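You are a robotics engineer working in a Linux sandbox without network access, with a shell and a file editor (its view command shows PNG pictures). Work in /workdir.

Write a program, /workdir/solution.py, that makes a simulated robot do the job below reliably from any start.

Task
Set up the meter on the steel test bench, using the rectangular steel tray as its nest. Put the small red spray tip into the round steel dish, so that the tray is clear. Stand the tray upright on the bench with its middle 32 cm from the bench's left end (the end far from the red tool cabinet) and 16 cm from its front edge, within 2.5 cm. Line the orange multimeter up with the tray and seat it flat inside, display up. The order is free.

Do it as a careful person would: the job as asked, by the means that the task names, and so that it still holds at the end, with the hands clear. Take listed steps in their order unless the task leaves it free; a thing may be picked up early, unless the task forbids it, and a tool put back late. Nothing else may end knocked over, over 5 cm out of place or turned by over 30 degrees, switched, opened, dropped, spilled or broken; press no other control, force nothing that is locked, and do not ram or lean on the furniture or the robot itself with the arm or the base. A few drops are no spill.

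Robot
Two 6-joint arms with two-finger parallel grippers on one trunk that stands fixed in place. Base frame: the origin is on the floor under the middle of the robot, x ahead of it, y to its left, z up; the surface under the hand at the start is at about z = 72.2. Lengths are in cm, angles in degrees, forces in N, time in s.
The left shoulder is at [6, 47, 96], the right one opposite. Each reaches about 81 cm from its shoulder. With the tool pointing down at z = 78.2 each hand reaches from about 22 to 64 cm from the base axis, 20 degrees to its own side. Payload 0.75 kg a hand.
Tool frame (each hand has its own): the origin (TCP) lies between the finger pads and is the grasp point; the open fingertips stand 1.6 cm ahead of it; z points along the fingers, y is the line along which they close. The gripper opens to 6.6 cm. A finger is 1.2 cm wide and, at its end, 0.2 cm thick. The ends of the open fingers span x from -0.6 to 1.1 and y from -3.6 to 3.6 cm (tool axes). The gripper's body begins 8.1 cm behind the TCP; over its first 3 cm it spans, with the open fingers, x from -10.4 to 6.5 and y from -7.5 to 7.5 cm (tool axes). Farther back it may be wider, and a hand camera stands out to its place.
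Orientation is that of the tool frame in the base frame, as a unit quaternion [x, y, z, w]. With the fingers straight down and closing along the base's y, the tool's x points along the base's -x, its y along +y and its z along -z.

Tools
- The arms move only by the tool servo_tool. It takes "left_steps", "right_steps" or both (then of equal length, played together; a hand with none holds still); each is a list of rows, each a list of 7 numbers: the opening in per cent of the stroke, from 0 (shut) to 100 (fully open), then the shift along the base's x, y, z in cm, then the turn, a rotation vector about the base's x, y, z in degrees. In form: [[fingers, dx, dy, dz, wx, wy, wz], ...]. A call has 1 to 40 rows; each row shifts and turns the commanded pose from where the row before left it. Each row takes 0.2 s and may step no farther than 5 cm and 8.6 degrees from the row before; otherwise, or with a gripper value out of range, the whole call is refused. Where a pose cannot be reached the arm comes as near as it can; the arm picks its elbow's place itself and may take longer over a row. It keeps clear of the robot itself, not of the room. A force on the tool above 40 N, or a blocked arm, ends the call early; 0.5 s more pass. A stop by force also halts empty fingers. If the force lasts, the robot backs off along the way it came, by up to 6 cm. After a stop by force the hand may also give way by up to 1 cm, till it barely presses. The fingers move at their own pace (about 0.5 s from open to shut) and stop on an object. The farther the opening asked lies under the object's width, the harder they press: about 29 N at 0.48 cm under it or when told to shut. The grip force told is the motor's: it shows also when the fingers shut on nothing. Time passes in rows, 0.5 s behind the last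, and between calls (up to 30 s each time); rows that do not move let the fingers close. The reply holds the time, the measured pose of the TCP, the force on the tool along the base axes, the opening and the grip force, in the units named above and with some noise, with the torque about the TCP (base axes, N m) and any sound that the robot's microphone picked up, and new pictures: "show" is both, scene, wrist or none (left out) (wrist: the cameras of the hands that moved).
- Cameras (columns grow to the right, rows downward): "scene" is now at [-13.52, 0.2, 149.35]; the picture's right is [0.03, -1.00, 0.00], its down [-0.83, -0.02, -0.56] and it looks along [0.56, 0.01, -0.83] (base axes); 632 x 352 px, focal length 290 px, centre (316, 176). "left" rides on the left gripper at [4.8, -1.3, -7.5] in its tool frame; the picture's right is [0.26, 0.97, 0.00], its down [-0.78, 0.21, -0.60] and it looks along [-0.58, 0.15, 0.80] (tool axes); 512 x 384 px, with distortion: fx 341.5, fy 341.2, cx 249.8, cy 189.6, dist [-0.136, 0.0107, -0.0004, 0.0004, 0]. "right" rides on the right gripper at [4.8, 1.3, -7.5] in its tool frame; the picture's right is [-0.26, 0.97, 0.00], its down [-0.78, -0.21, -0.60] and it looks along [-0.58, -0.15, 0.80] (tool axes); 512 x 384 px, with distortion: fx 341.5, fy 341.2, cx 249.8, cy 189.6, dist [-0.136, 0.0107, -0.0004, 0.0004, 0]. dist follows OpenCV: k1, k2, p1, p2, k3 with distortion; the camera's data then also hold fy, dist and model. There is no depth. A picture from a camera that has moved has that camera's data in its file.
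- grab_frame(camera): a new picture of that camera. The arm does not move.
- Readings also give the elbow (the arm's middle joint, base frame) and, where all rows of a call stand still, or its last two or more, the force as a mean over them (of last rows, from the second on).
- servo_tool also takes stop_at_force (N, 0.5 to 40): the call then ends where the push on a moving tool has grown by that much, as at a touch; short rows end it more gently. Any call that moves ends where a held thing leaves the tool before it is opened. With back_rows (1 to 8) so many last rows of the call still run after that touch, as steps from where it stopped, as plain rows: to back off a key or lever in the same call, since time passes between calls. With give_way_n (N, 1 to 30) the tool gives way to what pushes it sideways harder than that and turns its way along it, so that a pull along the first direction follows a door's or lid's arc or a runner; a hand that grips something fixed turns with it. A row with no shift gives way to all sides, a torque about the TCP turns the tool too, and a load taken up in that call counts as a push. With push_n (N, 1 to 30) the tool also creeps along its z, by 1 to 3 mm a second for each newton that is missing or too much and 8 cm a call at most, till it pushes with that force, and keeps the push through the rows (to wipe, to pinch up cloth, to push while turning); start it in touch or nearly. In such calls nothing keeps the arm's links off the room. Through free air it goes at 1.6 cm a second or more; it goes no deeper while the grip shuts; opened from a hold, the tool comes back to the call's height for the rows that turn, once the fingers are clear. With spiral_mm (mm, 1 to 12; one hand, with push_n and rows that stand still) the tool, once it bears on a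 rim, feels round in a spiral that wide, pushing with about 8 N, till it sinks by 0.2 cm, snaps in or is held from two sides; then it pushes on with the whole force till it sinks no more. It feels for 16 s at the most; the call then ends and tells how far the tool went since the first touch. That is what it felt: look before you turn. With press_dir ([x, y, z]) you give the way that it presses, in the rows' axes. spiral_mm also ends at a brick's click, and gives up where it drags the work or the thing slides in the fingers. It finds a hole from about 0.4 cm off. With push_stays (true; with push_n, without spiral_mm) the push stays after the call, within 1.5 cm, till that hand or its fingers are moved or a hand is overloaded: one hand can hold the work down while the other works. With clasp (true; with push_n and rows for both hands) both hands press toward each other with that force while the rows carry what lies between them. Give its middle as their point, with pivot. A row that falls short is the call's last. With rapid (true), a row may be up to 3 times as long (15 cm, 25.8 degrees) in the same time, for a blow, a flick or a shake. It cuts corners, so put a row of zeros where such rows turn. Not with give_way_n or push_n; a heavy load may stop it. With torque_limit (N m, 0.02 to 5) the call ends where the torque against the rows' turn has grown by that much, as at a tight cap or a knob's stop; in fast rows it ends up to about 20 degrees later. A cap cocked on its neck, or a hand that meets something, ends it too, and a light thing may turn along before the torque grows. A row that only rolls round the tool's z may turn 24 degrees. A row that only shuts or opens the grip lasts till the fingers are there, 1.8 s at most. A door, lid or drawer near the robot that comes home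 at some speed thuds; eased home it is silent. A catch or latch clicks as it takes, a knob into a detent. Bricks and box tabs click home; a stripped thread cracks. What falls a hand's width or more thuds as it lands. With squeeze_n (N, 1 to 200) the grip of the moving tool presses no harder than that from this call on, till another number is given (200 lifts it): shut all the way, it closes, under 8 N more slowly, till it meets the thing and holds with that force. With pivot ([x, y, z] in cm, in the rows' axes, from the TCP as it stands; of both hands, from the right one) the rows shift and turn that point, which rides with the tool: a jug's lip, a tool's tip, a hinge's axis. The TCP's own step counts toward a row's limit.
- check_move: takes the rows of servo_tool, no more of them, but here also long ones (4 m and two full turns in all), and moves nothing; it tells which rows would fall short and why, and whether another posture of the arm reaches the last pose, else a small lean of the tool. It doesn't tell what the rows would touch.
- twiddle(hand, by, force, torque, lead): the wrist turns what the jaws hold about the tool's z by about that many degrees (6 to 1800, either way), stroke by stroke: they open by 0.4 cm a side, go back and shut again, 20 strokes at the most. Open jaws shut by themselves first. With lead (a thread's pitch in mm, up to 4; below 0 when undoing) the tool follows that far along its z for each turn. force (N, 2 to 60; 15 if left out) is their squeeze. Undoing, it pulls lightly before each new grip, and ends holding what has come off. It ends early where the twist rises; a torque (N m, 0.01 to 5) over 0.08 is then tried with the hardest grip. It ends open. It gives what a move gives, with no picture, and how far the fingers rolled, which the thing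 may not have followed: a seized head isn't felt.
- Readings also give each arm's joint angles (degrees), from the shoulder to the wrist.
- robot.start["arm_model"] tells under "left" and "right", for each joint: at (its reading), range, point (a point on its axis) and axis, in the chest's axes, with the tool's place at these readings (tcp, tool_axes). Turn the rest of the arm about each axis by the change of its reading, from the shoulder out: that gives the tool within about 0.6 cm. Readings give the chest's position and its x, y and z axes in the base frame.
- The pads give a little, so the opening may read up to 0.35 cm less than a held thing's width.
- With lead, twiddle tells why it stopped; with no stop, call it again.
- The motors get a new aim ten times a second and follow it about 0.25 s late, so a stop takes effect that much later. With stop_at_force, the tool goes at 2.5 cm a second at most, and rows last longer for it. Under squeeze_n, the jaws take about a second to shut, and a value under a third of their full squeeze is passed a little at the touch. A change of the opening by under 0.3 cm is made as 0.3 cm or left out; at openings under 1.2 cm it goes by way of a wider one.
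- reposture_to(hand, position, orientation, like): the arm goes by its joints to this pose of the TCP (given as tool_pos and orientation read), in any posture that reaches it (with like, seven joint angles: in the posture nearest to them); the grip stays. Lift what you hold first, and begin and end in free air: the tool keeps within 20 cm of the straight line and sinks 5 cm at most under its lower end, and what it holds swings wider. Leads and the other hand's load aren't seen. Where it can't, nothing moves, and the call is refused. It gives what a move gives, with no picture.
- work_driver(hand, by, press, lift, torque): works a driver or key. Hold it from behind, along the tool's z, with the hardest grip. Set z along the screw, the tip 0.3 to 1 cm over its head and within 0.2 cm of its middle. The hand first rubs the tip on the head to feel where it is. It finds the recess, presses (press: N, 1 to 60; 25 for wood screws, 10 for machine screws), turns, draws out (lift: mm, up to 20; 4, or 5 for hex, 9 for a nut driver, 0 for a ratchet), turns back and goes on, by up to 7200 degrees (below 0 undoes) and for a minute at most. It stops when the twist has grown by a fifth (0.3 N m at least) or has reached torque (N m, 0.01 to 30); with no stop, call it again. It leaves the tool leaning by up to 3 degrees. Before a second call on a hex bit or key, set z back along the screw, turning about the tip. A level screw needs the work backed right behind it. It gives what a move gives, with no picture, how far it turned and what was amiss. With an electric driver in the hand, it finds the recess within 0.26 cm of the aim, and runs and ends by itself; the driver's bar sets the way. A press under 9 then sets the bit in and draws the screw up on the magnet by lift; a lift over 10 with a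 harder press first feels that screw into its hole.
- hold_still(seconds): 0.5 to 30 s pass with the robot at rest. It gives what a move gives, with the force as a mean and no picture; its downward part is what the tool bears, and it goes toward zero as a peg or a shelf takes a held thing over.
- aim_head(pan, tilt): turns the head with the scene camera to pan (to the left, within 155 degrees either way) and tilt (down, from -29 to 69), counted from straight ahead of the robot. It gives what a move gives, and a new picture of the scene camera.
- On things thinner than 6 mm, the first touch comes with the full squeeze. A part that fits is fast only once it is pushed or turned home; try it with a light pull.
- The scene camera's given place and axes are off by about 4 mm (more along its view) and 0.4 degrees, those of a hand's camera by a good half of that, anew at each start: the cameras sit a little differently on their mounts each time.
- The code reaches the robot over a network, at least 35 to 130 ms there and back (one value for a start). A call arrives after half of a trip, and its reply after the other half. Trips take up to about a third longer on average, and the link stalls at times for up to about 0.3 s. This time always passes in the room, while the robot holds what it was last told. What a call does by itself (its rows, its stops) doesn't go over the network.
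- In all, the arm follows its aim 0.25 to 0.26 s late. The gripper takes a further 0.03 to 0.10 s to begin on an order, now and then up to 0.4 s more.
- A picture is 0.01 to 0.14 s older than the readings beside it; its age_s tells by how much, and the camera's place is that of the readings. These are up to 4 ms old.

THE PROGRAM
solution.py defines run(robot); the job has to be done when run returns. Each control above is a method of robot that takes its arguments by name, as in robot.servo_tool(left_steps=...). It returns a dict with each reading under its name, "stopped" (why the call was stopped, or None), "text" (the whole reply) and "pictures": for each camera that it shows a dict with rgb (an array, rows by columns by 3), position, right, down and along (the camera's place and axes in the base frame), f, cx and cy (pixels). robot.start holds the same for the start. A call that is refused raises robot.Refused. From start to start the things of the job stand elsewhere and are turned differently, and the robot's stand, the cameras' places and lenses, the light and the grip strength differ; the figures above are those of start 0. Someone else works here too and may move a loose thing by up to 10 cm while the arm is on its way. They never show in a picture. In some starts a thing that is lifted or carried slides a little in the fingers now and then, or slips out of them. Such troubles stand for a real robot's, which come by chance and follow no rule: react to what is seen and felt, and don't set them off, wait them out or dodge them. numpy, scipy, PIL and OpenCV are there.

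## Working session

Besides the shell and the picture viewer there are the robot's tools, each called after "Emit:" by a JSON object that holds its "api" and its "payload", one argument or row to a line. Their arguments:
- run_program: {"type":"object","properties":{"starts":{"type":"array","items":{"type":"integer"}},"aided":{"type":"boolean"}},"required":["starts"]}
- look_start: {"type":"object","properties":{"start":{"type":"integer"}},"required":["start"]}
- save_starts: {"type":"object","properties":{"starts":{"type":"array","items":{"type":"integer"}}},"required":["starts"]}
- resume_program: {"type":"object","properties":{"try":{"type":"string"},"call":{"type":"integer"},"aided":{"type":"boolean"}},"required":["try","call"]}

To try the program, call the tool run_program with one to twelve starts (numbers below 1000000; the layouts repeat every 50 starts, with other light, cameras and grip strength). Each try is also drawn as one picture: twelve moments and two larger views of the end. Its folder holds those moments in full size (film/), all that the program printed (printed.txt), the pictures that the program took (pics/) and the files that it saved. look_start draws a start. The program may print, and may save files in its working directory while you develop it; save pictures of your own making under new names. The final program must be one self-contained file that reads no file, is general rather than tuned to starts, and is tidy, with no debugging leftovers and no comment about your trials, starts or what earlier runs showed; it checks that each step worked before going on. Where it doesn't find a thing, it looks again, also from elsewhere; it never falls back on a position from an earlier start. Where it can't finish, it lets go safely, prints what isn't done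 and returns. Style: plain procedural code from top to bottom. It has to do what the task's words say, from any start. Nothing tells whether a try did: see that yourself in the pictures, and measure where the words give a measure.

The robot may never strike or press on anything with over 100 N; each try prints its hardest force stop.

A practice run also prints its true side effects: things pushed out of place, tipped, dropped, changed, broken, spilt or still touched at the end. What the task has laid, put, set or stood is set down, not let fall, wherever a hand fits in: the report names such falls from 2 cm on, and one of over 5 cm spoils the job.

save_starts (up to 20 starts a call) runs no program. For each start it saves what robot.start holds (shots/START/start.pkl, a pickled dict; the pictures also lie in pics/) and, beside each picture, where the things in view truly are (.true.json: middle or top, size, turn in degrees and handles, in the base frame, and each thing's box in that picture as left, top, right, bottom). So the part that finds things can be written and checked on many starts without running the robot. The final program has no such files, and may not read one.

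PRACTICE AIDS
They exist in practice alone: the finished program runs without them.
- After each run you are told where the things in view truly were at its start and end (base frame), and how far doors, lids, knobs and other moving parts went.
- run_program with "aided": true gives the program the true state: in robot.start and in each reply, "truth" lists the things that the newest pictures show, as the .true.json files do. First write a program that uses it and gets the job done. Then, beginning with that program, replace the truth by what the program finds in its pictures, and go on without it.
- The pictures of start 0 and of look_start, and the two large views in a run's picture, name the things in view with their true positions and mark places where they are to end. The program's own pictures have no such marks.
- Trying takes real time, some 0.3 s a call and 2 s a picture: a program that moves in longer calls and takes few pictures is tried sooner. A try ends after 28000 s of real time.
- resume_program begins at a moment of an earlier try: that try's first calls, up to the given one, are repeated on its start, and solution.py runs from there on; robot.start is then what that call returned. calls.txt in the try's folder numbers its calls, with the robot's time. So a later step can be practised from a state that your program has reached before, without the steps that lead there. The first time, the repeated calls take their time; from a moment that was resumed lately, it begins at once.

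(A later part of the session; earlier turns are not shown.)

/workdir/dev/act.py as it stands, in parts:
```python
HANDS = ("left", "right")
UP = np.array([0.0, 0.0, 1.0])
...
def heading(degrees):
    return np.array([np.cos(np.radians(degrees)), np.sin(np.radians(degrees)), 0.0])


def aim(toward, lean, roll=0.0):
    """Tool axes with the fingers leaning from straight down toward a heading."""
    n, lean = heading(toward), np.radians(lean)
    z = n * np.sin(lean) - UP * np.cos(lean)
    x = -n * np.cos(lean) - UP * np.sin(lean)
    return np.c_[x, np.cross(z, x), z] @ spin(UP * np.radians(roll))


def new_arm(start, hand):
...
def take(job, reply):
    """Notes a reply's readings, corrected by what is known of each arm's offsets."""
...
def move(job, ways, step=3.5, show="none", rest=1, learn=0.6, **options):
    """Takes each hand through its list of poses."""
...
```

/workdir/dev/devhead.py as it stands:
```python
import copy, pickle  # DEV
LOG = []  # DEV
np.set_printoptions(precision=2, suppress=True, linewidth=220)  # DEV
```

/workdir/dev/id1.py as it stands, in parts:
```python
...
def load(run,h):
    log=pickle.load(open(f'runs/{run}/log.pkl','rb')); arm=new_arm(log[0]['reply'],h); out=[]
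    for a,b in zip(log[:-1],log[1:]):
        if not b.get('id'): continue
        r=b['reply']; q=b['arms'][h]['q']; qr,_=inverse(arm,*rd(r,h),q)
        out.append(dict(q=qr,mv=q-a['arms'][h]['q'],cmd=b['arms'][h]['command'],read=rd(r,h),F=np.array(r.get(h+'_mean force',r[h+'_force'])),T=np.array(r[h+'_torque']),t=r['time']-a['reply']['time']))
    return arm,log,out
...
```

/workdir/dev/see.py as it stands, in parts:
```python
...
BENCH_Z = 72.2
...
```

```bash
cd /workdir; python3 dev/lay.py; cat dev/lay.py dev/mont.py dev/t1.py; ls shots/0 shots/0/pics; ls runs/*/pics | head -150
```

```text
 0 [32. 10.] meter ( -4.6 -16.4    5) tray (  6.6  12.0  -90) dish ( 21.3  -7.2 -103) gun ( 19.9 -33.7  -80) nip (-10.0 -46.2  -50) un ( 10.6 -49.4 -110) filt ( 36.6 -28.3  -90)
 1 [47.  5.] meter ( -9.0 -18.0   77) tray (  0.0  15.5  -90) dish ( 20.1   9.0 -113) gun ( 13.3 -30.2  -80) nip (-10.0 -46.2  -50) un (  4.0 -45.9 -110) filt (       -        )
 2 [32. 10.] meter ( -3.9 -18.9   38) tray (  7.8  12.0  -90) dish ( 27.8  -3.0  -90) gun ( 21.1 -33.7  -80) nip (-10.0 -46.2  -50) un (       -        ) filt (       -        )
 3 [37. 10.] meter (  1.1 -28.4  -27) tray (  7.5  12.0  -90) dish ( 27.5  -3.0  -90) gun ( 20.8 -33.7  -80) nip (-10.0 -46.2  -50) un ( 11.5 -49.4 -110) filt (       -        )
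 4 [37.  5.] meter ( -5.4 -24.6  150) tray (  5.2  12.0  -90) dish ( 20.3 -11.0  -80) gun ( 18.5 -33.7  -80) nip (-10.0 -46.2  -50) un (  9.2 -49.4 -110) filt (       -        )
 5 [37.  5.] meter ( -5.8 -27.1 -180) tray ( -2.6  12.0  -90) dish ( 21.9   0.2  108) gun ( 10.7 -33.7  -80) nip (-10.0 -46.2  -50) un (  1.4 -49.4 -110) filt ( 27.4 -28.3  -90)
 6 [32.  5.] meter ( -0.4 -25.8  -36) tray (  8.6  12.0  -90) dish ( 28.6  -3.0  -90) gun (       -        ) nip (       -        ) un (       -        ) filt (       -        )
 7 [37. 15.] meter ( -6.6 -18.6   16) tray (  7.8  12.0  -90) dish ( 27.8  -3.0  -90) gun ( 21.1 -33.7  -80) nip (-10.0 -46.2  -50) un ( 11.8 -49.4 -110) filt (       -        )
 8 [37.  5.] meter ( -8.0 -18.1   91) tray ( -2.4  12.0  -90) dish ( 19.4 -12.0   85) gun ( 10.9 -33.7  -80) nip (-10.0 -46.2  -50) un (  1.6 -49.4 -110) filt ( 27.6 -28.3  -90)
 9 [42.  5.] meter ( -8.3 -23.1  -53) tray (  0.0  15.7  -90) dish ( 20.6   9.0  160) gun ( 13.3 -30.0  -80) nip (-10.0 -46.2  -50) un (  4.0 -45.6 -110) filt (       -        )
10 [32. 10.] meter (  8.3 -18.0  -90) tray (  8.3  12.0  -90) dish (       -        ) gun (       -        ) nip (       -        ) un (       -        ) filt (       -        )
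11 [37.  5.] meter ( -7.5 -22.2  154) tray (  3.8  12.0  -90) dish ( 23.8  -3.0  -90) gun ( 17.1 -33.7  -80) nip (-10.0 -46.2  -50) un (  7.8 -49.4 -110) filt ( 33.8 -28.3  -90)
12 [37.  5.] meter ( -5.7 -31.7 -158) tray (  0.0   8.0  -90) dish ( 21.1  -3.9    2) gun ( 13.3 -37.6  -80) nip (-10.0 -46.2  -50) un (       -        ) filt (       -        )
13 [37. 10.] meter ( -6.0 -22.3   78) tray (  3.2  12.0  -90) dish ( 19.3  -5.7  105) gun ( 16.5 -33.7  -80) nip (-10.0 -46.2  -50) un (  7.2 -49.4 -110) filt ( 33.2 -28.3  -90)
14 [37. 10.] meter ( -6.7 -23.5 -150) tray (  0.0   7.8  -90) dish ( 20.0  -1.0 -160) gun ( 13.3 -37.9  -80) nip (-10.0 -46.2  -50) un (  4.0 -53.6 -110) filt ( 30.0 -32.6  -90)
15 [37. 10.] meter ( -6.8 -20.9   67) tray (  0.0  16.3  -90) dish ( 21.0   0.3   54) gun ( 13.3 -29.4  -80) nip (       -        ) un (       -        ) filt (       -        )
16 [37. 10.] meter ( -4.8 -18.9   12) tray (  0.0   7.2  -90) dish ( 18.1 -14.9   87) gun ( 13.3 -38.5  -80) nip (-10.0 -46.2  -50) un (  4.0 -54.2 -110) filt ( 30.0 -33.1  -90)
17 [32.  5.] meter ( -3.8 -18.2 -176) tray (  0.0  16.5  -90) dish ( 20.0   6.5    2) gun (       -        ) nip (       -        ) un (       -        ) filt (       -        )
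18 [42.  5.] meter ( -7.6 -20.3  -89) tray (  0.0  15.5  -90) dish ( 21.6   3.9   -4) gun ( 13.3 -30.1  -80) nip (-10.0 -46.2  -50) un (  4.0 -45.8 -110) filt (       -        )
19 [37.  5.] meter ( -4.3 -22.3 -164) tray (  0.0  15.9  -90) dish ( 20.5  -4.2   61) gun ( 13.3 -29.8  -80) nip (-10.0 -46.2  -50) un (  4.0 -45.5 -110) filt ( 30.0 -24.5  -90)
20 [37.  5.] meter ( -6.3 -14.9  -88) tray (  0.0  15.0  -90) dish ( 19.1  -7.6  -13) gun (       -        ) nip (       -        ) un (       -        ) filt (       -        )
21 [37.  5.] meter ( -9.5 -26.0   94) tray (  0.0   8.1  -90) dish ( 19.0   4.1  -77) gun ( 13.3 -37.6  -80) nip (-10.0 -46.2  -50) un (  4.0 -53.3 -110) filt ( 30.0 -32.2  -90)
22 [37. 15.] meter ( -5.4 -24.9 -133) tray (  5.7  12.0  -90) dish ( 25.7  -3.0  -90) gun ( 19.0 -33.7  -80) nip (-10.0 -46.2  -50) un (  9.7 -49.4 -110) filt ( 35.7 -28.3  -90)
23 [37. 10.] meter ( -4.8 -21.9 -128) tray (  4.3  12.0  -90) dish ( 19.1  -5.2 -170) gun ( 17.6 -33.7  -80) nip (-10.0 -46.2  -50) un (  8.3 -49.4 -110) filt ( 34.3 -28.3  -90)
24 [42.  5.] meter ( -4.1 -14.9   88) tray (  0.0   8.5  -90) dish ( 20.1  -1.1   77) gun (       -        ) nip (-10.0 -46.2  -50) un (       -        ) filt (       -        )
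25 [37. 10.] meter ( -6.6 -15.3   84) tray (  0.0  16.1  -90) dish ( 21.3  -0.1    7) gun ( 13.3 -29.5  -80) nip (-10.0 -46.2  -50) un (  4.0 -45.2 -110) filt ( 30.0 -24.2  -90)
26 [37.  5.] meter ( -3.8 -23.1    3) tray (  0.0   8.3  -90) dish ( 20.0 -13.5 -156) gun ( 13.3 -37.4  -80) nip (-10.0 -46.2  -50) un (       -        ) filt (       -        )
27 [37. 10.] meter ( -6.0 -25.5 -113) tray (  3.2  12.0  -90) dish ( 20.6  -5.6  -21) gun (       -        ) nip (-10.0 -46.2  -50) un (       -        ) filt (       -        )
28 [42.  5.] meter ( -6.2 -21.1  173) tray (  0.0  16.2  -90) dish ( 20.9   7.7 -102) gun ( 13.3 -29.5  -80) nip (-10.0 -46.2  -50) un (  4.0 -45.2 -110) filt ( 30.0 -24.2  -90)
29 [37.  5.] meter ( -1.3 -18.7 -159) tray (  5.2  12.0  -90) dish ( 22.0  -6.4 -167) gun (       -        ) nip (       -        ) un (       -        ) filt (       -        )
red spray tip {'name': 'red spray tip', 'centre': [38.6, 22.0, 74.0], 'size': [2.8, 2.8, 2.9], 'yaw': -90.0, 'tilt': 0, 'foot_top_z': [72.6, 75.5], 'box': [248, 167, 257, 177]}
parts dish {'name': 'parts dish', 'top': [53.3, 2.8, 73.6], 'size': [9.4, 9.4], 'yaw': -103.0}
steel drip tray {'name': 'steel drip tray', 'centre': [38.6, 22.0, 73.9], 'size': [13.0, 18.0, 3.5], 'yaw': -90.0, 'tilt': 0, 'foot_top_z': [72.2, 75.7], 'box': [226, 146, 275, 198]}
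the steel test bench {'name': 'the steel test bench', 'top': [37.0, 15.0, 72.2], 'size': [40.0, 32.0], 'yaw': -90.0}
orange multimeter {'name': 'orange multimeter', 'centre': [27.4, -6.4, 75.0], 'size': [9.8, 16.0, 5.6], 'yaw': 5.0, 'tilt': 0, 'foot_top_z': [72.2, 77.8], 'box': [314, 187, 371, 220]}
drip tray {'name': 'drip tray', 'top': [38.6, 22.0, 72.6], 'size': [12.4, 17.4], 'yaw': -90.0}
steel parts dish {'name': 'steel parts dish', 'centre': [53.3, 2.8, 74.3], 'size': [15.0, 14.6, 4.2], 'yaw': -103.0, 'tilt': 0, 'foot_top_z': [72.2, 76.4], 'box': [291, 117, 336, 153]}
black spray gun {'name': 'black spray gun', 'centre': [51.9, -23.7, 73.8], 'size': [22.3, 14.9, 3.2], 'yaw': -80.0, 'tilt': 0, 'foot_top_z': [72.2, 75.4], 'box': [355, 122, 428, 158]}
brass hose nipple {'name': 'brass hose nipple', 'centre': [22.0, -36.2, 73.9], 'size': [3.5, 3.0, 3.5], 'yaw': -50.0, 'tilt': 0, 'foot_top_z': [72.2, 75.7], 'box': [440, 218, 453, 223]}
black filter housing {'name': 'black filter housing', 'centre': [68.6, -18.3, 76.6], 'size': [10.6, 8.2, 8.8], 'yaw': -90.0, 'tilt': 0, 'foot_top_z': [72.2, 80.9], 'box': [361, 92, 389, 116]}
brass hose union {'name': 'brass hose union', 'centre': [42.6, -39.4, 73.7], 'size': [3.9, 3.4, 3.0], 'yaw': -110.0, 'tilt': 0, 'foot_top_z': [72.2, 75.2], 'box': [435, 160, 449, 173]}
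import json,numpy as np
def truth(i):
    T={}
    for c in ['scene','left','right']:
        for t in json.load(open(f'shots/{i}/pics/000_{c}.true.json'))['things']: T.setdefault(t['name'],t)
    return T
if __name__=='__main__':
  for i in range(30):
    T=truth(i); b=np.array(T['the steel test bench']['top'][:2])-5
    f=lambda n:'(%5.1f %5.1f %4.0f)'%(*(np.array(T[n]['centre'][:2])-b),T[n]['yaw']) if n in T else '(       -        )'
    print('%2d'%i,b,'meter',f('orange multimeter'),'tray',f('steel drip tray'),'dish',f('steel parts dish'),'gun',f('black spray gun'),'nip',f('brass hose nipple'),'un',f('brass hose union'),'filt',f('black filter housing'))
  for n,t in truth(0).items(): print(n,t)
import sys,cv2,numpy as np
# mont.py out cols scale files...
out,cols,sc=sys.argv[1],int(sys.argv[2]),float(sys.argv[3])
ims=[]
for f in sys.argv[4:]:
    im=cv2.imread(f)
    if im is None: continue
    im=cv2.resize(im,None,fx=sc,fy=sc,interpolation=cv2.INTER_AREA if sc<1 else cv2.INTER_CUBIC)
    cv2.putText(im,'/'.join(f.split('/')[-3:])[-34:],(3,12),0,0.4,(0,255,255),1); ims.append(im)
H=max(i.shape[0] for i in ims);W=max(i.shape[1] for i in ims)
ims=[cv2.copyMakeBorder(i,0,H-i.shape[0],0,W-i.shape[1],0) for i in ims]
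while len(ims)%cols: ims.append(np.zeros_like(ims[0]))
cv2.imwrite(out,np.vstack([np.hstack(ims[i:i+cols]) for i in range(0,len(ims),cols)]))
import sys,time; sys.path.insert(0,'dev')
from see import *
import pickle
from kin import IDX,Arm
np.set_printoptions(precision=2,suppress=True,linewidth=200)
def draw(pic,P,col=(0,255,0),im=None):
    im=pic['rgb'][...,::-1].copy() if im is None else im
    for u in project(pic,P): cv2.circle(im,tuple(np.round(u).astype(int).tolist()),1,col,-1)
    return im
def sheet(ims,f,cols=5,sc=.6):
    ims=[cv2.resize(i,None,fx=sc,fy=sc,interpolation=cv2.INTER_AREA) for i in ims]
    while len(ims)%cols: ims.append(np.zeros_like(ims[0]))
    cv2.imwrite(f,np.vstack([np.hstack(ims[i:i+cols]) for i in range(0,len(ims),cols)]))
if __name__=='__main__':
  DATA={}
  for run in ['006_start7','006_start10','006_start24','005_start1','005_start16']:
    log=pickle.load(open(f'runs/{run}/log.pkl','rb'));ims=[]
    for c,o in log[1:]:
      for h in('left','right'):
        t=[t for t in o['truth'] if t['name']=='orange multimeter']
        if h not in o['pictures'] or not t or (run[:3]=='005' and (h=='left' or len(ims)>=14)): continue
        t=t[0];pic=dict(o['pictures'][h]);pic['free']=np.ones(pic['rgb'].shape[:2],np.float32)
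        g=np.array([*t['centre'][:2],72.2,t['yaw'],0,0]);tcp=np.array(o[h+'_tool_pos']);t0=time.time()
        v,q=fit_meter(pic,g,[1.5,1.5,1,4,3,3],tcp)
        # true hand: rotation and shift
        dR=Rot.from_euler('z',g[3]-v[3],degrees=True)*Rot.from_rotvec([*v[4:],0],degrees=True).inv()
        dp=g[:3]+Rot.from_euler('z',g[3]-v[3],degrees=True).apply(tcp-v[:3])-tcp
        print(run,h,'q%.2f'%q,'rot',dR.as_rotvec(degrees=True),'dp',dp,np.array(o[h+'_joint angles'])[IDX],'%.2fs'%(time.time()-t0))
        if q>.6: DATA.setdefault((run,h),[log[0][1]['arm_model'][h]]).append((np.array(o[h+'_joint angles'])[IDX],dR.as_rotvec(degrees=True),dp))
        ims.append(draw(pic,place(np.vstack([outline(PLATE[0],-PLATE[1],PLATE[1],PLATE[2],.7)[0],outline(*DISPLAY,PLATE[2],.7)[0]]),v,tcp)))
    sheet(ims,f'viz/{run}.png',6,.5)
  pickle.dump(DATA,open('dev/cal.pkl','wb'))
shots/0:
pics
start.pkl

shots/0/pics:
000_left.json
000_left.png
000_left.true.json
000_right.json
000_right.png
000_right.true.json
000_scene.json
000_scene.png
000_scene.true.json
runs/003_start1/pics:
000_left.json
000_left.png
000_right.json
000_right.png
000_scene.json
000_scene.png

runs/004_start1/pics:
000_left.json
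000_left.png
000_right.json
000_right.png
000_scene.json
000_scene.png
001_scene.json
001_scene.png
002_scene.json
002_scene.png
003_left.json
003_left.png
003_right.json
003_right.png
003_scene.json
003_scene.png
004_left.json
004_left.png
004_right.json
004_right.png
004_scene.json
004_scene.png
005_left.json
005_left.png
005_right.json
005_right.png
005_scene.json
005_scene.png
006_left.json
006_left.png
006_right.json
006_right.png
006_scene.json
006_scene.png
007_left.json
007_left.png
007_right.json
007_right.png
007_scene.json
007_scene.png
008_left.json
008_left.png
008_right.json
008_right.png
008_scene.json
008_scene.png
009_left.json
009_left.png
009_right.json
009_right.png
009_scene.json
009_scene.png

runs/005_start1/pics:
000_left.json
000_left.png
000_right.json
000_right.png
000_scene.json
000_scene.png
153_right.json
153_right.png
154_right.json
154_right.png
155_right.json
155_right.png
156_right.json
156_right.png
158_right.json
158_right.png
159_right.json
159_right.png
160_right.json
160_right.png
161_right.json
161_right.png
162_right.json
162_right.png
164_right.json
164_right.png
165_right.json
165_right.png
166_right.json
166_right.png
167_right.json
167_right.png
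168_right.json
168_right.png
171_left.json
171_left.png
172_left.json
172_left.png
173_left.json
173_left.png
175_left.json
175_left.png
176_left.json
176_left.png
177_left.json
177_left.png
178_left.json
178_left.png
179_left.json
179_left.png
180_left.json
180_left.png
180_right.json
180_right.png
180_scene.json
180_scene.png
181_left.json
181_left.png
181_scene.json
181_scene.png
182_right.json
182_right.png
183_left.json
183_left.png
183_scene.json
183_scene.png
185_right.json
185_right.png
185_scene.json
185_scene.png

runs/005_start16/pics:
000_left.json
000_left.png
000_right.json
000_right.png
000_scene.json
000_scene.png
153_right.json
153_right.png
154_right.json
154_right.png
156_right.json
156_right.png
157_right.json
157_right.png
158_right.json
```

View /workdir/start0/pics/000_scene.png

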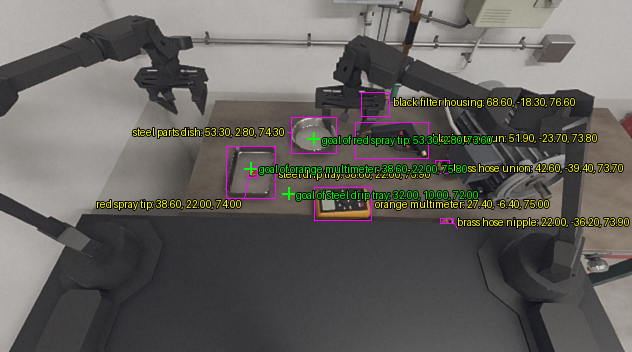

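```bash
cd /workdir; ls runs/006_start10/pics | head -20; cat runs/004_start1/pics/002_scene.json; python3 dev/mont.py viz/a.png 2 1.4 runs/004_start1/pics/002_scene.png runs/004_start1/pics/003_scene.png runs/006_start10/pics/00[1-2]_scene.png runs/006_start7/pics/00[1-2]_scene.png; cat dev/ex2.py | head -60
```

```text
000_left.json
000_left.png
000_right.json
000_right.png
000_scene.json
000_scene.png
002_scene.json
002_scene.png
003_right.json
003_right.png
004_right.json
004_right.png
006_right.json
006_right.png
007_right.json
007_right.png
008_right.json
008_right.png
010_right.json
010_right.png
{"position": [-13.42, -0.01, 149.47], "right": [-0.0009, -1.0, 0.0], "down": [-0.8187, 0.0008, -0.5742], "along": [0.5742, -0.0005, -0.8187], "f": 280.2, "cx": 316.0, "cy": 176.0, "age_s": 0.019}import numpy as np, pickle
from scipy.spatial.transform import Rotation as Rot
DOWN=Rot.from_quat([0,1,0,0])
def run(robot):
    s=robot.start
    cmd={h:[np.array(s[h+'_tool_pos']),Rot.from_quat(s[h+'_orientation'])] for h in('left','right')}
    log=[(dict((h,(c[0].copy(),c[1].as_matrix())) for h,c in cmd.items()),s)]
    def go(show='none',step=3.5,grip=100,**tg):
        n=1
        for h,(p,r) in tg.items():
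            n=max(n,int(np.ceil(np.linalg.norm(np.array(p)-cmd[h][0])/step)),int(np.ceil(np.degrees((r*cmd[h][1].inv()).magnitude())/7)))
        kw={}
        for h,(p,r) in tg.items():
            kw[h+'_steps']=[[grip,*((np.array(p)-cmd[h][0])/n),*((r*cmd[h][1].inv()).as_rotvec(degrees=True)/n)]]*n+[[grip,0,0,0,0,0,0]]*2
            cmd[h]=[np.array(p,float),r]
        o=robot.servo_tool(show=show,**kw)
        if o['stopped']: print(o['stopped'])
        log.append((dict((h,(c[0].copy(),c[1].as_matrix())) for h,c in cmd.items()),o))
        return o
    def ori(az,tilt,roll=0):
        return Rot.from_euler('z',az,degrees=True)*Rot.from_euler('y',-tilt,degrees=True)*Rot.from_euler('z',roll,degrees=True)*DOWN
    rng=np.random.default_rng(0)
    for k in range(50):
        tg={}
        for h,sg in(('left',1),('right',-1)):
            tg[h]=([rng.uniform(30,46),sg*rng.uniform(15,22),rng.uniform(85,94)],ori(-sg*rng.uniform(30,70),rng.uniform(0,35),rng.uniform(-30,30)))
        go(**tg)
    go(left=([38,18,90],ori(-60,30)),right=([38,-14,90],ori(60,30)))
    for ax in range(3):
        for d in [0.4]*9+[-0.4]*12+[0.4]*3:
            go(**{h:(cmd[h][0]+np.eye(3)[ax]*d,cmd[h][1]) for h in cmd})
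    go(left=([30,45,105],ori(0,0)))
    m=[t for t in s['truth'] if t['name']=='orange multimeter'][0]['centre']
    for k in range(14):
        r=ori(rng.uniform(20,80),rng.uniform(-25,10),rng.uniform(-60,60)); R=r.as_matrix()
        d=rng.uniform(22,30)
        cam=np.array([m[0],m[1],76.5])-d*(R@np.array([-0.42,-0.1,0.9]))
        p=cam-R@np.array([4.8,1.3,-7.5]); p[2]=max(p[2],84)
        go(show='wrist',right=(p,r))
    go(right=([28,-38,108],ori(0,0)))
    for k in range(8):
        r=ori(rng.uniform(-60,-20),rng.uniform(-20,15),rng.uniform(-60,60)); R=r.as_matrix()
        d=rng.uniform(22,30)
        t=[t for t in s['truth'] if t['name']=='steel drip tray'][0]['centre']
        cam=np.array(t)-d*(R@np.array([-0.42,0.1,0.9]))
        p=cam-R@np.array([4.8,-1.3,-7.5]); p[2]=max(p[2],82)
        go(show='wrist',left=(p,r))
    # hands look at each other
    go(show='both',left=([36,8,92],ori(-90,45)),right=([36,-10,92],ori(90,45)))
    go(show='both',left=([36,8,92],ori(-90,45,80)),grip=100)
    robot.grab_frame(camera='right')
    go(show='both',left=([36,8,92],ori(-90,45,80)),grip=0)
    go(left=([36,8,92],ori(-90,45,80)),grip=0)
    go(show='both',right=([36,-10,92],ori(90,45)))
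    pickle.dump(log,open('log.pkl','wb'))
```

View /workdir/viz/a.png

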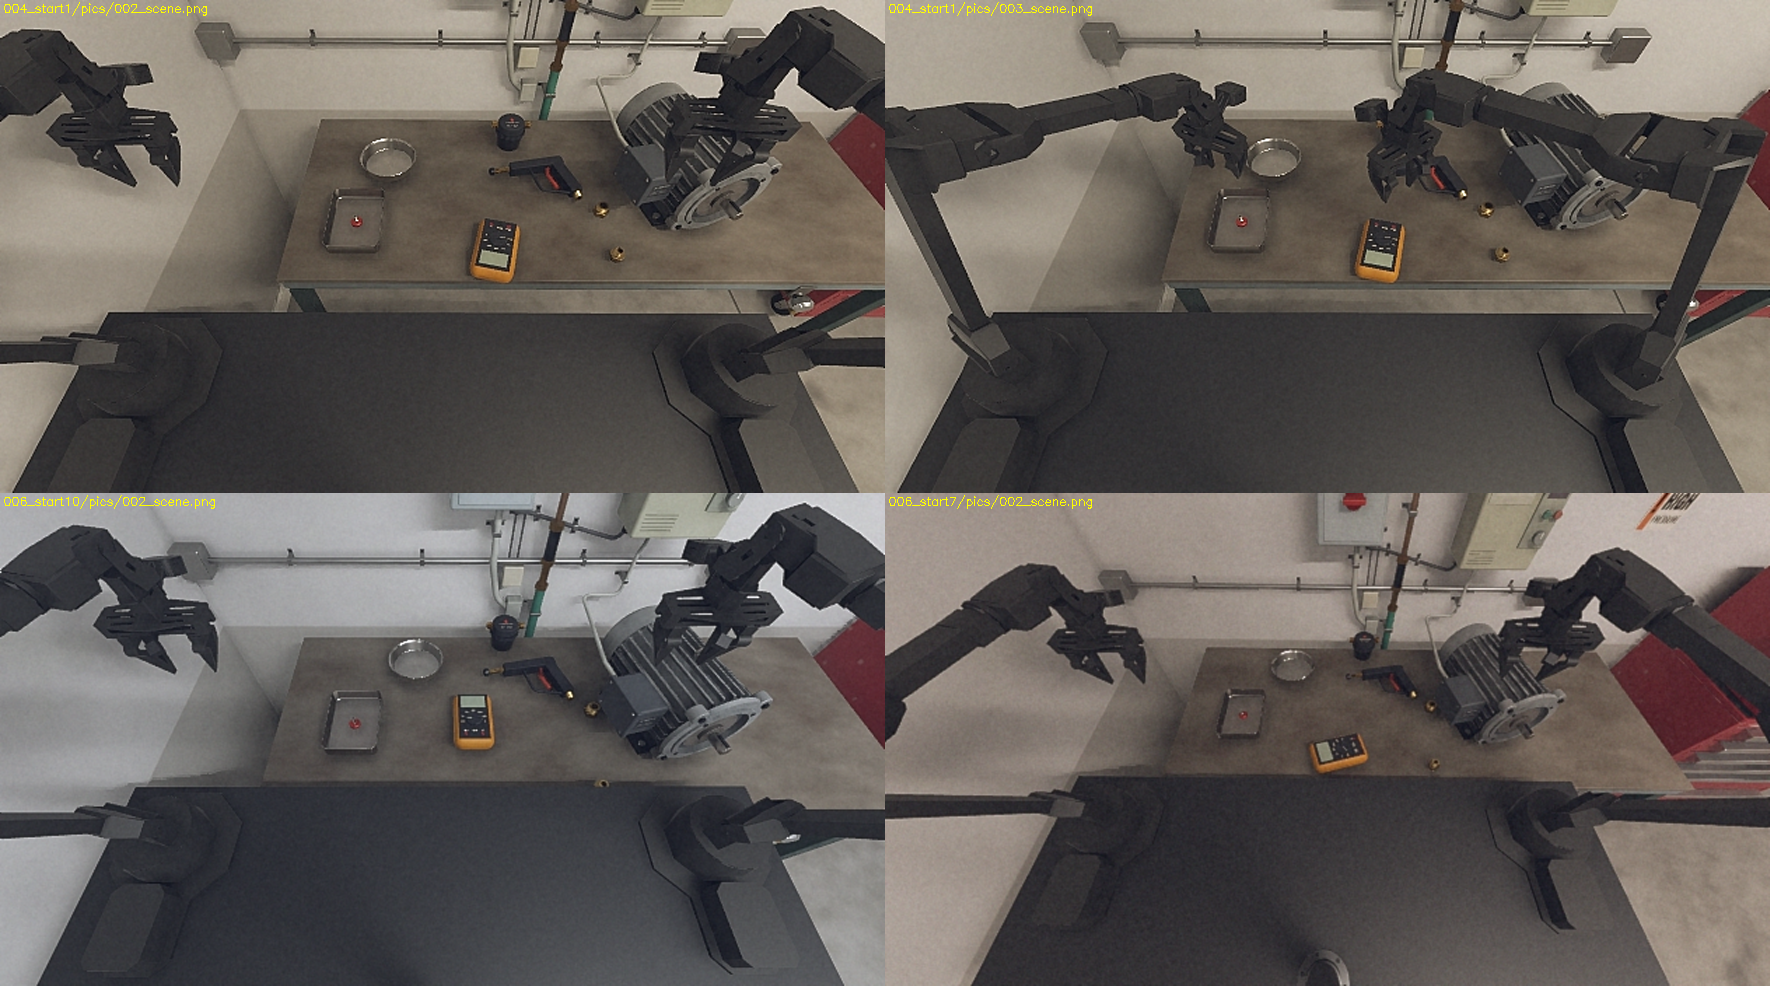

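```bash
cd /workdir; python3 dev/mont.py viz/a.png 4 0.9 runs/004_start1/pics/00[3-9]_left.png runs/005_start16/pics/17[1-9]_left.png
```

```text
(no output)
```

View /workdir/viz/a.png

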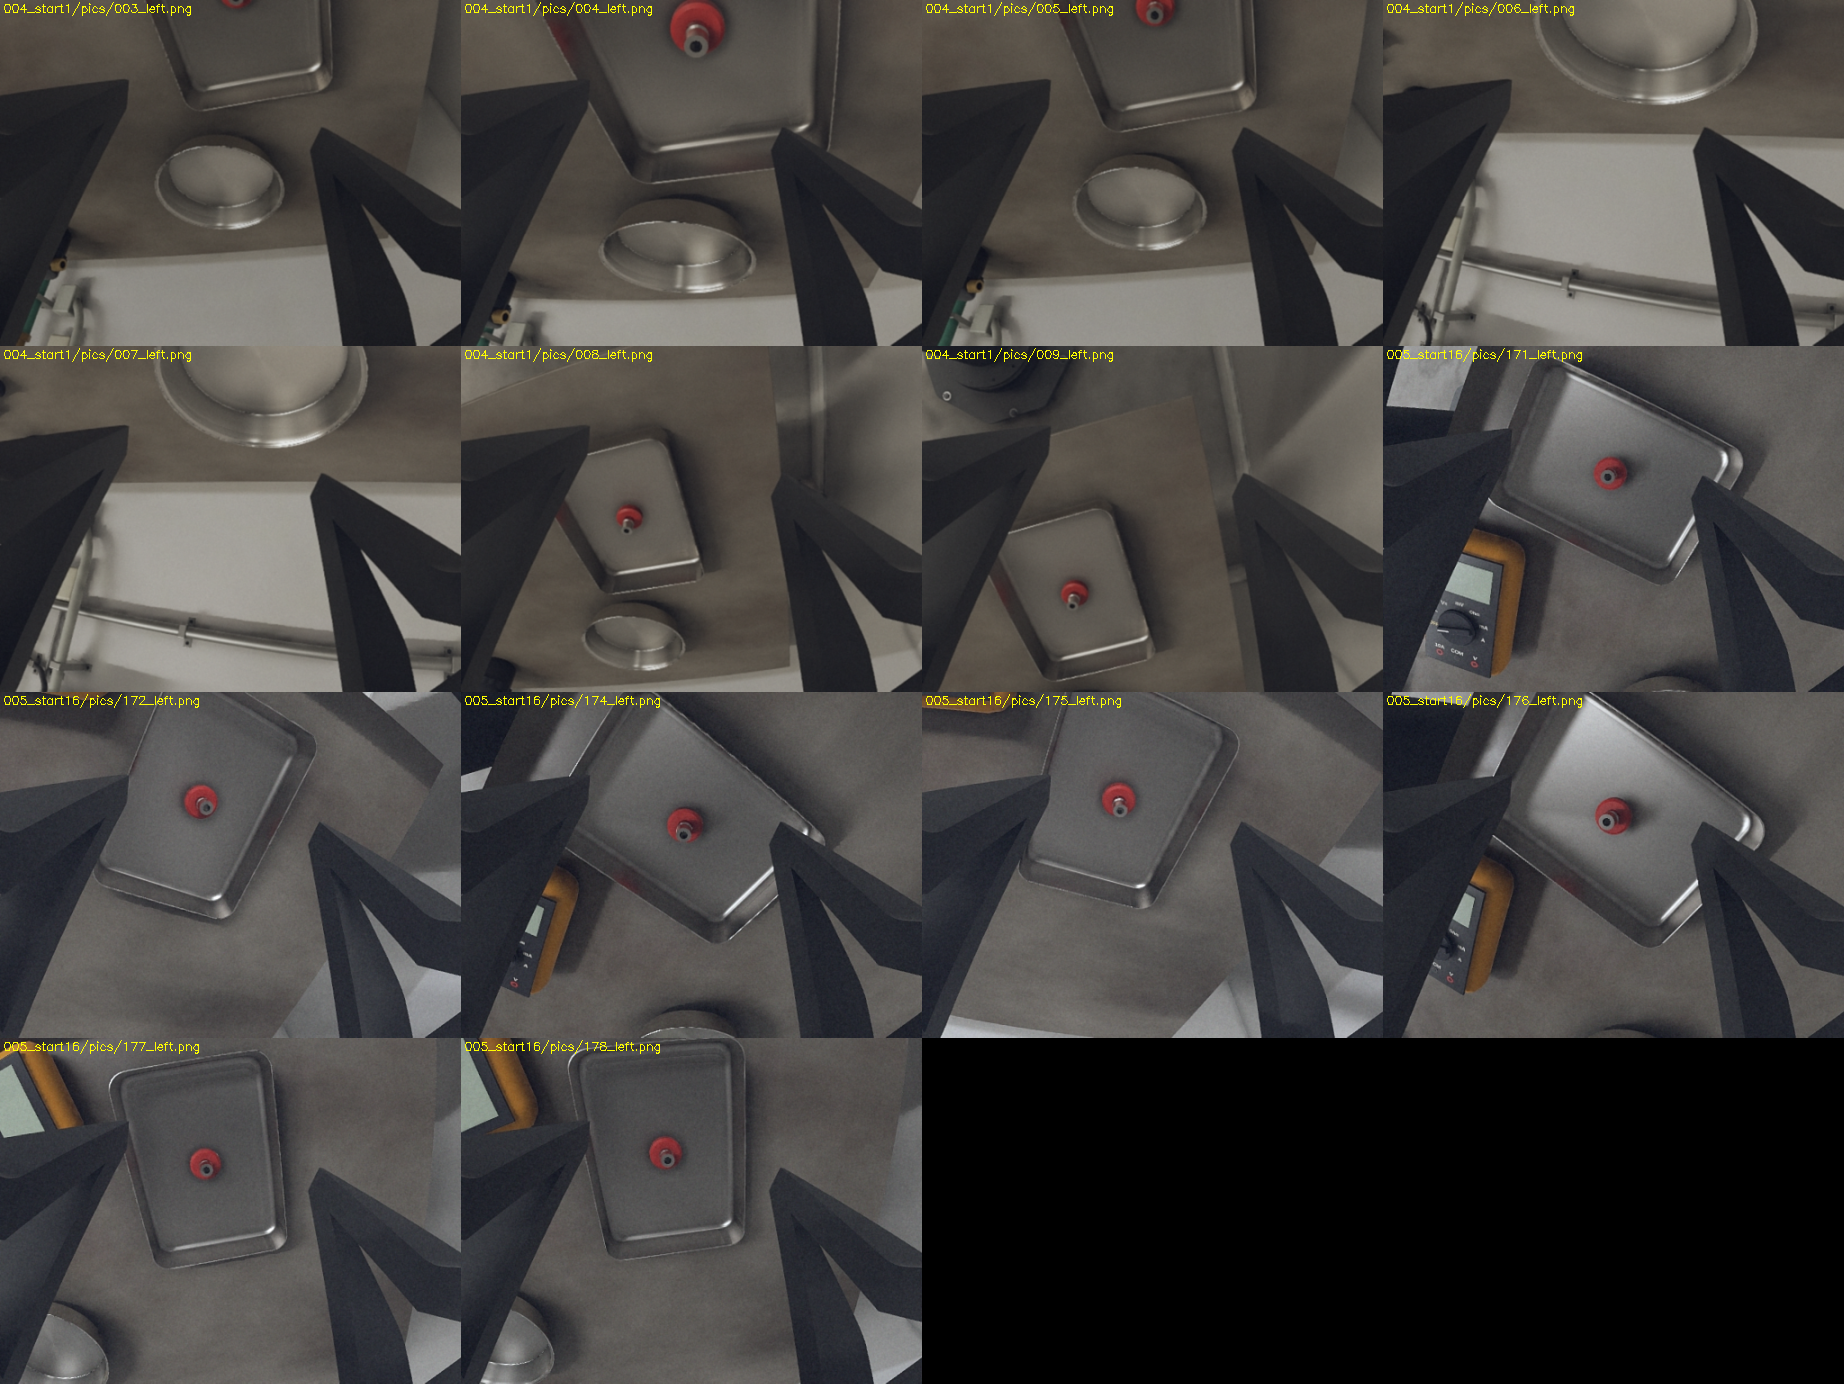

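```bash
cd /workdir; cat > dev/ex9.py <<'EOF'
def truth(job,name='orange multimeter'):
    for e in LOG[::-1]:
        for t in e['reply'].get('truth',[]):
            if t['name']==name: return t
def run(robot):
    job={'robot':robot}
    for h in HANDS: job[h]=new_arm(robot.start,h)
    take(job,robot.start)
    try: test(job)
    finally: pickle.dump(LOG,open('log.pkl','wb'))
def bearing(job,h,p):
    d=p[:2]-job[h]['points'][0][:2]; return np.degrees(np.arctan2(d[1],d[0]))
def test(job):
    robot=job['robot']
    print({h:job[h]['p'] for h in HANDS})
    move(job,{'left':[(np.array([30,44,105.]),aim(0,0))],'right':[(np.array([28,-40,107.]),aim(0,0))]},step=4.5,rest=2)
    take(job,robot.aim_head(pan=0,tilt=56))
    m=np.array([*truth(job)['centre'][:2],BENCH_Z]); tip=np.array([*truth(job,'red spray tip')['centre'][:2],BENCH_Z])
    W={}
    for h in HANDS:
        b=bearing(job,h,m); W[h]=[(m-heading(b)*17+UP*18,aim(b,12))]
    move(job,W,show='both',rest=2); print([job[h]['miss'] for h in HANDS])
    b=bearing(job,'left',tip)
    move(job,{'left':[(tip-heading(b)*8+UP*16,aim(b,0))],'right':[(np.array([28,-40,107.]),aim(0,0))]},show='none',rest=2); print([job[h]['miss'] for h in HANDS])
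    move(job,{'left':[job['left']['goal']]},show='both')
    move(job,{'left':[(np.array([29,22,95.]),aim(-30,-35))]},show='wrist',rest=2); print(job['left']['miss'])
EOF
cat dev/see.py dev/devhead.py dev/act.py dev/ex9.py > solution.py; python3 -c "
import pickle,numpy as np
for i in range(30):
    s=pickle.load(open(f'shots/{i}/start.pkl','rb')); print(i,s['left_tool_pos'],s['right_tool_pos'],s['head pan, tilt'],s['chest position'],round(s['pictures']['scene']['f']))
"
```

```text
0 [38.5, 33.16, 100.53] [34.96, -5.63, 98.22] [1.5, 55.9] [-0.0, -0.0, 96.0] 290
1 [42.37, 23.66, 100.51] [34.43, -8.05, 98.07] [-0.9, 50.1] [-0.01, -0.01, 96.0] 280
2 [35.18, 22.69, 103.07] [35.04, -4.57, 102.2] [9.0, 57.7] [0.0, -0.01, 96.0] 220
3 [37.61, 24.72, 105.77] [34.09, -9.62, 100.77] [2.0, 49.4] [-0.02, -0.02, 95.99] 240
4 [35.39, 22.37, 107.09] [32.9, -13.13, 101.44] [7.2, 48.7] [-0.0, 0.0, 95.99] 266
5 [38.87, 24.11, 97.49] [39.18, -14.43, 94.95] [-11.8, 50.0] [-0.0, 0.01, 96.0] 254
6 [36.04, 21.17, 104.97] [33.79, -10.51, 104.83] [14.9, 57.5] [-0.01, -0.0, 96.0] 222
7 [39.36, 38.83, 107.35] [28.9, -1.01, 94.77] [6.4, 55.9] [-0.0, 0.02, 95.99] 210
8 [26.55, 11.74, 107.21] [38.67, -15.84, 97.23] [3.0, 58.4] [0.01, 0.01, 96.01] 250
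9 [38.44, 24.01, 99.81] [34.74, -6.79, 99.85] [12.5, 47.4] [-0.02, -0.01, 96.0] 229
10 [35.0, 22.97, 107.86] [28.69, -4.22, 104.06] [6.1, 54.9] [0.01, 0.01, 96.0] 261
11 [26.51, 11.82, 107.83] [34.08, -9.49, 98.49] [-7.5, 62.3] [0.01, -0.03, 96.02] 213
12 [32.61, 13.94, 100.5] [31.57, -16.03, 103.91] [6.4, 58.7] [0.0, 0.02, 95.99] 269
13 [41.23, 31.81, 106.47] [34.37, -8.19, 98.53] [16.1, 49.1] [0.0, -0.01, 95.99] 211
14 [43.08, 31.5, 99.97] [33.87, -10.19, 99.33] [-1.6, 50.3] [0.01, -0.0, 96.0] 229
15 [41.11, 40.49, 98.84] [28.76, -4.01, 105.48] [1.6, 50.8] [0.01, 0.02, 96.01] 279
16 [35.21, 22.51, 100.94] [34.46, -7.89, 98.48] [10.6, 59.6] [0.0, -0.0, 96.0] 286
17 [33.2, 25.51, 104.02] [28.96, -2.09, 104.62] [-11.7, 54.1] [-0.02, 0.0, 96.03] 223
18 [39.42, 23.78, 100.87] [34.75, -6.48, 100.02] [7.6, 48.3] [0.01, 0.0, 95.99] 265
19 [30.04, 18.71, 107.94] [34.85, -6.07, 96.89] [6.3, 49.4] [-0.01, -0.02, 95.99] 218
20 [35.94, 21.43, 105.63] [27.6, -8.8, 106.78] [7.3, 57.4] [-0.01, -0.01, 96.0] 244
21 [35.82, 21.65, 100.19] [33.28, -12.07, 98.49] [10.4, 50.9] [0.02, 0.0, 95.99] 272
22 [41.15, 43.01, 105.03] [35.37, -0.5, 97.93] [-1.3, 59.3] [-0.01, -0.0, 96.0] 232
23 [38.05, 28.53, 98.26] [33.99, -9.81, 99.56] [19.1, 54.0] [-0.0, -0.01, 96.0] 269
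24 [31.42, 16.37, 107.08] [33.31, -11.92, 103.3] [-12.8, 51.7] [-0.01, -0.01, 95.98] 272
25 [38.82, 30.83, 107.18] [35.33, -2.4, 99.74] [7.2, 59.2] [-0.01, -0.01, 96.01] 237
26 [33.06, 12.67, 100.03] [33.2, -12.39, 103.24] [22.6, 58.5] [-0.0, 0.01, 96.0] 246
27 [39.22, 32.4, 102.45] [28.12, -6.94, 106.66] [12.1, 47.7] [-0.0, -0.0, 96.01] 237
28 [36.14, 21.11, 105.27] [34.72, -6.91, 97.57] [-9.1, 58.3] [0.02, -0.01, 96.01] 220
29 [39.94, 27.68, 105.82] [28.04, -7.29, 105.85] [-6.5, 57.6] [-0.0, -0.01, 96.0] 287
```

Emit:
{"api": "run_program", "payload": {
  "starts": [0,2,3,4],
  "aided": true
}}

```text
start 0: the program ran to its end; ended at 13 s after 6 calls; force stops 0; side effects: none; picture: runs/013_start0/film.png
truly, at the start (base frame, cm): red spray tip middle [38.6, 22.0, 74.0], turned -90.0 degrees; parts dish top [53.3, 2.8, 73.6], turned -103.0 degrees; steel drip tray middle [38.6, 22.0, 73.9], turned -90.0 degrees; the steel test bench top [37.0, 15.0, 72.2], turned -90.0 degrees; orange multimeter middle [27.4, -6.4, 75.0], turned 5.0 degrees; drip tray top [38.6, 22.0, 72.6], turned -90.0 degrees; steel parts dish middle [53.3, 2.8, 74.3], turned -103.0 degrees; black spray gun middle [51.9, -23.7, 73.8], turned -80.0 degrees; brass hose nipple middle [22.0, -36.2, 73.9], turned -50.0 degrees; black filter housing middle [68.6, -18.3, 76.6], turned -90.0 degrees; brass hose union middle [42.6, -39.4, 73.7], turned -110.0 degrees
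truly, at the end (base frame, cm): red spray tip middle [38.6, 22.0, 74.0], turned -90.0 degrees; parts dish top [53.3, 2.8, 73.6], turned -103.0 degrees; steel drip tray middle [38.6, 22.0, 73.9], turned -90.0 degrees; the steel test bench top [37.0, 15.0, 72.2], turned -90.0 degrees; orange multimeter middle [27.4, -6.4, 75.0], turned 5.0 degrees; drip tray top [38.6, 22.0, 72.6], turned -90.0 degrees; motor shaft middle [27.8, -59.4, 83.5], turned to 0.0 degrees (shut 0.0, open 360.0); brass hose nipple middle [22.0, -36.2, 73.9], turned -50.0 degrees; brass hose union middle [42.6, -39.4, 73.7], turned -110.0 degrees; steel parts dish middle [53.3, 2.8, 74.3], turned -103.0 degrees; black spray gun middle [51.9, -23.7, 73.8], turned -80.0 degrees
truly, parts that move: motor shaft turns from 0 (shut) to 360 (open) degrees: 0 at the start, 0 to 0 on the way, 0 at the end; speed dial of the drive turns from 0 (shut) to 240 (open) degrees: 0 at the start, 0 to 0 on the way, 0 at the end
{'left': array([ 38.5 ,  33.16, 100.53]), 'right': array([34.96, -5.63, 98.22])}
[array([ 0.17, -0.03, -0.02]), array([0.26, 0.08, 0.17])]
[array([-0.04,  0.09,  0.08]), array([0.28, 0.03, 0.18])]
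[ 0.13 -0.15  0.15]

start 2: the program ran to its end; ended at 14 s after 6 calls; force stops 0; side effects: none; picture: runs/013_start2/film.png
truly, at the start (base frame, cm): red spray tip middle [39.8, 22.0, 74.0], turned -90.0 degrees; parts dish top [59.8, 7.0, 73.6], turned -90.0 degrees; steel drip tray middle [39.8, 22.0, 73.9], turned -90.0 degrees; the steel test bench top [37.0, 15.0, 72.2], turned -90.0 degrees; orange multimeter middle [28.1, -8.9, 75.0], turned 38.0 degrees; drip tray top [39.8, 22.0, 72.6], turned -90.0 degrees; drive isolator middle [68.6, -11.1, 120.9], turned to 0.0 degrees (shut 0.0, open 90.0); steel parts dish middle [59.8, 7.0, 74.3], turned -90.0 degrees; black spray gun middle [53.1, -23.7, 73.8], turned -80.0 degrees; brass hose nipple middle [22.0, -36.2, 73.9], turned -50.0 degrees
truly, at the end (base frame, cm): red spray tip middle [39.8, 22.0, 74.0], turned -90.0 degrees; parts dish top [59.8, 7.0, 73.6], turned -90.0 degrees; steel drip tray middle [39.8, 22.0, 73.9], turned -90.0 degrees; the steel test bench top [37.0, 15.0, 72.2], turned -90.0 degrees; orange multimeter middle [28.1, -8.9, 75.0], turned 38.0 degrees; drip tray top [39.8, 22.0, 72.6], turned -90.0 degrees; motor shaft middle [27.8, -59.4, 83.5], turned to 0.0 degrees (shut 0.0, open 360.0); brass hose union middle [43.8, -39.4, 73.7], turned -110.0 degrees; steel parts dish middle [59.8, 7.0, 74.3], turned -90.0 degrees; speed dial of the drive middle [67.5, -59.6, 113.9], turned to 0.0 degrees (shut 0.0, open 240.0); run key of the drive middle [67.5, -58.4, 118.9], slid to -0.0 (shut 0.0, open 0.4)
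truly, parts that move: drive isolator turns from 0 (shut) to 90 (open) degrees: 0 at the start, 0 to 0 on the way, 0 at the end; motor shaft turns from 0 (shut) to 360 (open) degrees: 0 at the start, 0 to 0 on the way, 0 at the end; speed dial of the drive turns from 0 (shut) to 240 (open) degrees: 0 at the start, 0 to 0 on the way, 0 at the end; run key of the drive slides from 0 (shut) to 4 (open) mm: -0 at the start, -0 to -0 on the way, -0 at the end
{'left': array([ 35.18,  22.69, 103.07]), 'right': array([ 35.04,  -4.57, 102.2 ])}
[array([-0.04, -0.  , -0.02]), array([-0.1 , -0.18,  0.11])]
[array([-0.02,  0.09,  0.02]), array([ 0.19, -0.01,  0.08])]
[ 0.07 -0.13 -0.04]

start 3: the program ran to its end; ended at 14 s after 6 calls; force stops 0; side effects: none; picture: runs/013_start3/film.png
truly, at the start (base frame, cm): red spray tip middle [44.5, 22.0, 74.0], turned -90.0 degrees; parts dish top [64.5, 7.0, 73.6], turned -90.0 degrees; steel drip tray middle [44.5, 22.0, 73.9], turned -90.0 degrees; the steel test bench top [42.0, 15.0, 72.2], turned -90.0 degrees; orange multimeter middle [38.1, -18.4, 75.0], turned -27.0 degrees; drip tray top [44.5, 22.0, 72.6], turned -90.0 degrees; brass hose nipple middle [27.0, -36.2, 73.9], turned -50.0 degrees; black spray gun middle [57.8, -23.7, 73.8], turned -80.0 degrees; brass hose union middle [48.5, -39.4, 73.7], turned -110.0 degrees; steel parts dish middle [64.5, 7.0, 74.3], turned -90.0 degrees; drive isolator middle [73.6, -11.1, 120.9], turned to 0.0 degrees (shut 0.0, open 90.0)
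truly, at the end (base frame, cm): red spray tip middle [44.5, 22.0, 74.0], turned -90.0 degrees; parts dish top [64.5, 7.0, 73.6], turned -90.0 degrees; steel drip tray middle [44.5, 22.0, 73.9], turned -90.0 degrees; the steel test bench top [42.0, 15.0, 72.2], turned -90.0 degrees; orange multimeter middle [38.1, -18.4, 75.0], turned -27.0 degrees; drip tray top [44.5, 22.0, 72.6], turned -90.0 degrees; motor shaft middle [32.8, -59.4, 83.5], turned to 0.0 degrees (shut 0.0, open 360.0); brass hose nipple middle [27.0, -36.2, 73.9], turned -50.0 degrees; brass hose union middle [48.5, -39.4, 73.7], turned -110.0 degrees; steel parts dish middle [64.5, 7.0, 74.3], turned -90.0 degrees
truly, parts that move: drive isolator turns from 0 (shut) to 90 (open) degrees: 0 at the start, 0 to 0 on the way, 0 at the end; motor shaft turns from 0 (shut) to 360 (open) degrees: 0 at the start, 0 to 0 on the way, 0 at the end
{'left': array([ 37.61,  24.72, 105.77]), 'right': array([ 34.09,  -9.62, 100.77])}
[array([ 0.04, -0.02, -0.08]), array([-0.13,  0.11,  0.07])]
[array([-0.06,  0.02,  0.36]), array([0.18, 0.16, 0.14])]
[ 0.04 -0.17 -0.11]

start 4: the program ran to its end; ended at 13 s after 6 calls; force stops 0; side effects: none; picture: runs/013_start4/film.png
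truly, at the start (base frame, cm): red spray tip middle [42.2, 17.0, 74.0], turned -90.0 degrees; parts dish top [57.3, -6.0, 73.6], turned -80.0 degrees; steel drip tray middle [42.2, 17.0, 73.9], turned -90.0 degrees; the steel test bench top [42.0, 10.0, 72.2], turned -90.0 degrees; orange multimeter middle [31.6, -19.6, 75.0], turned 150.0 degrees; drip tray top [42.2, 17.0, 72.6], turned -90.0 degrees; steel parts dish middle [57.3, -6.0, 74.3], turned -80.0 degrees; brass hose nipple middle [27.0, -41.2, 73.9], turned -50.0 degrees; black spray gun middle [55.5, -28.7, 73.8], turned -80.0 degrees; brass hose union middle [46.2, -44.4, 73.7], turned -110.0 degrees
truly, at the end (base frame, cm): red spray tip middle [42.2, 17.0, 74.0], turned -90.0 degrees; parts dish top [57.3, -6.0, 73.6], turned -80.0 degrees; steel drip tray middle [42.2, 17.0, 73.9], turned -90.0 degrees; the steel test bench top [42.0, 10.0, 72.2], turned -90.0 degrees; orange multimeter middle [31.6, -19.6, 75.0], turned 150.0 degrees; drip tray top [42.2, 17.0, 72.6], turned -90.0 degrees; brass hose nipple middle [27.0, -41.2, 73.9], turned -50.0 degrees; motor shaft middle [32.8, -64.4, 83.5], turned to 0.0 degrees (shut 0.0, open 360.0); brass hose union middle [46.2, -44.4, 73.7], turned -110.0 degrees
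truly, parts that move: motor shaft turns from 0 (shut) to 360 (open) degrees: 0 at the start, 0 to 0 on the way, 0 at the end
{'left': array([ 35.39,  22.37, 107.09]), 'right': array([ 32.9 , -13.13, 101.44])}
[array([-0.04, -0.08, -0.11]), array([0.  , 0.14, 0.13])]
[array([-0.27,  0.11,  0.18]), array([ 0.2 , -0.04,  0.19])]
[ 0.25 -0.27 -0.16]
```

```bash
cd /workdir; ls runs/013_start0/pics/*.png; python3 dev/mont.py viz/a.png 4 0.75 $(for p in 003_scene 003_left 003_right 005_left 006_left; do for s in 0 2 3 4; do echo runs/013_start$s/pics/$p.png; done; done)
```

```text
runs/013_start0/pics/000_left.png
runs/013_start0/pics/000_right.png
runs/013_start0/pics/000_scene.png
runs/013_start0/pics/002_scene.png
runs/013_start0/pics/003_left.png
runs/013_start0/pics/003_right.png
runs/013_start0/pics/003_scene.png
runs/013_start0/pics/005_left.png
runs/013_start0/pics/005_scene.png
runs/013_start0/pics/006_left.png
```

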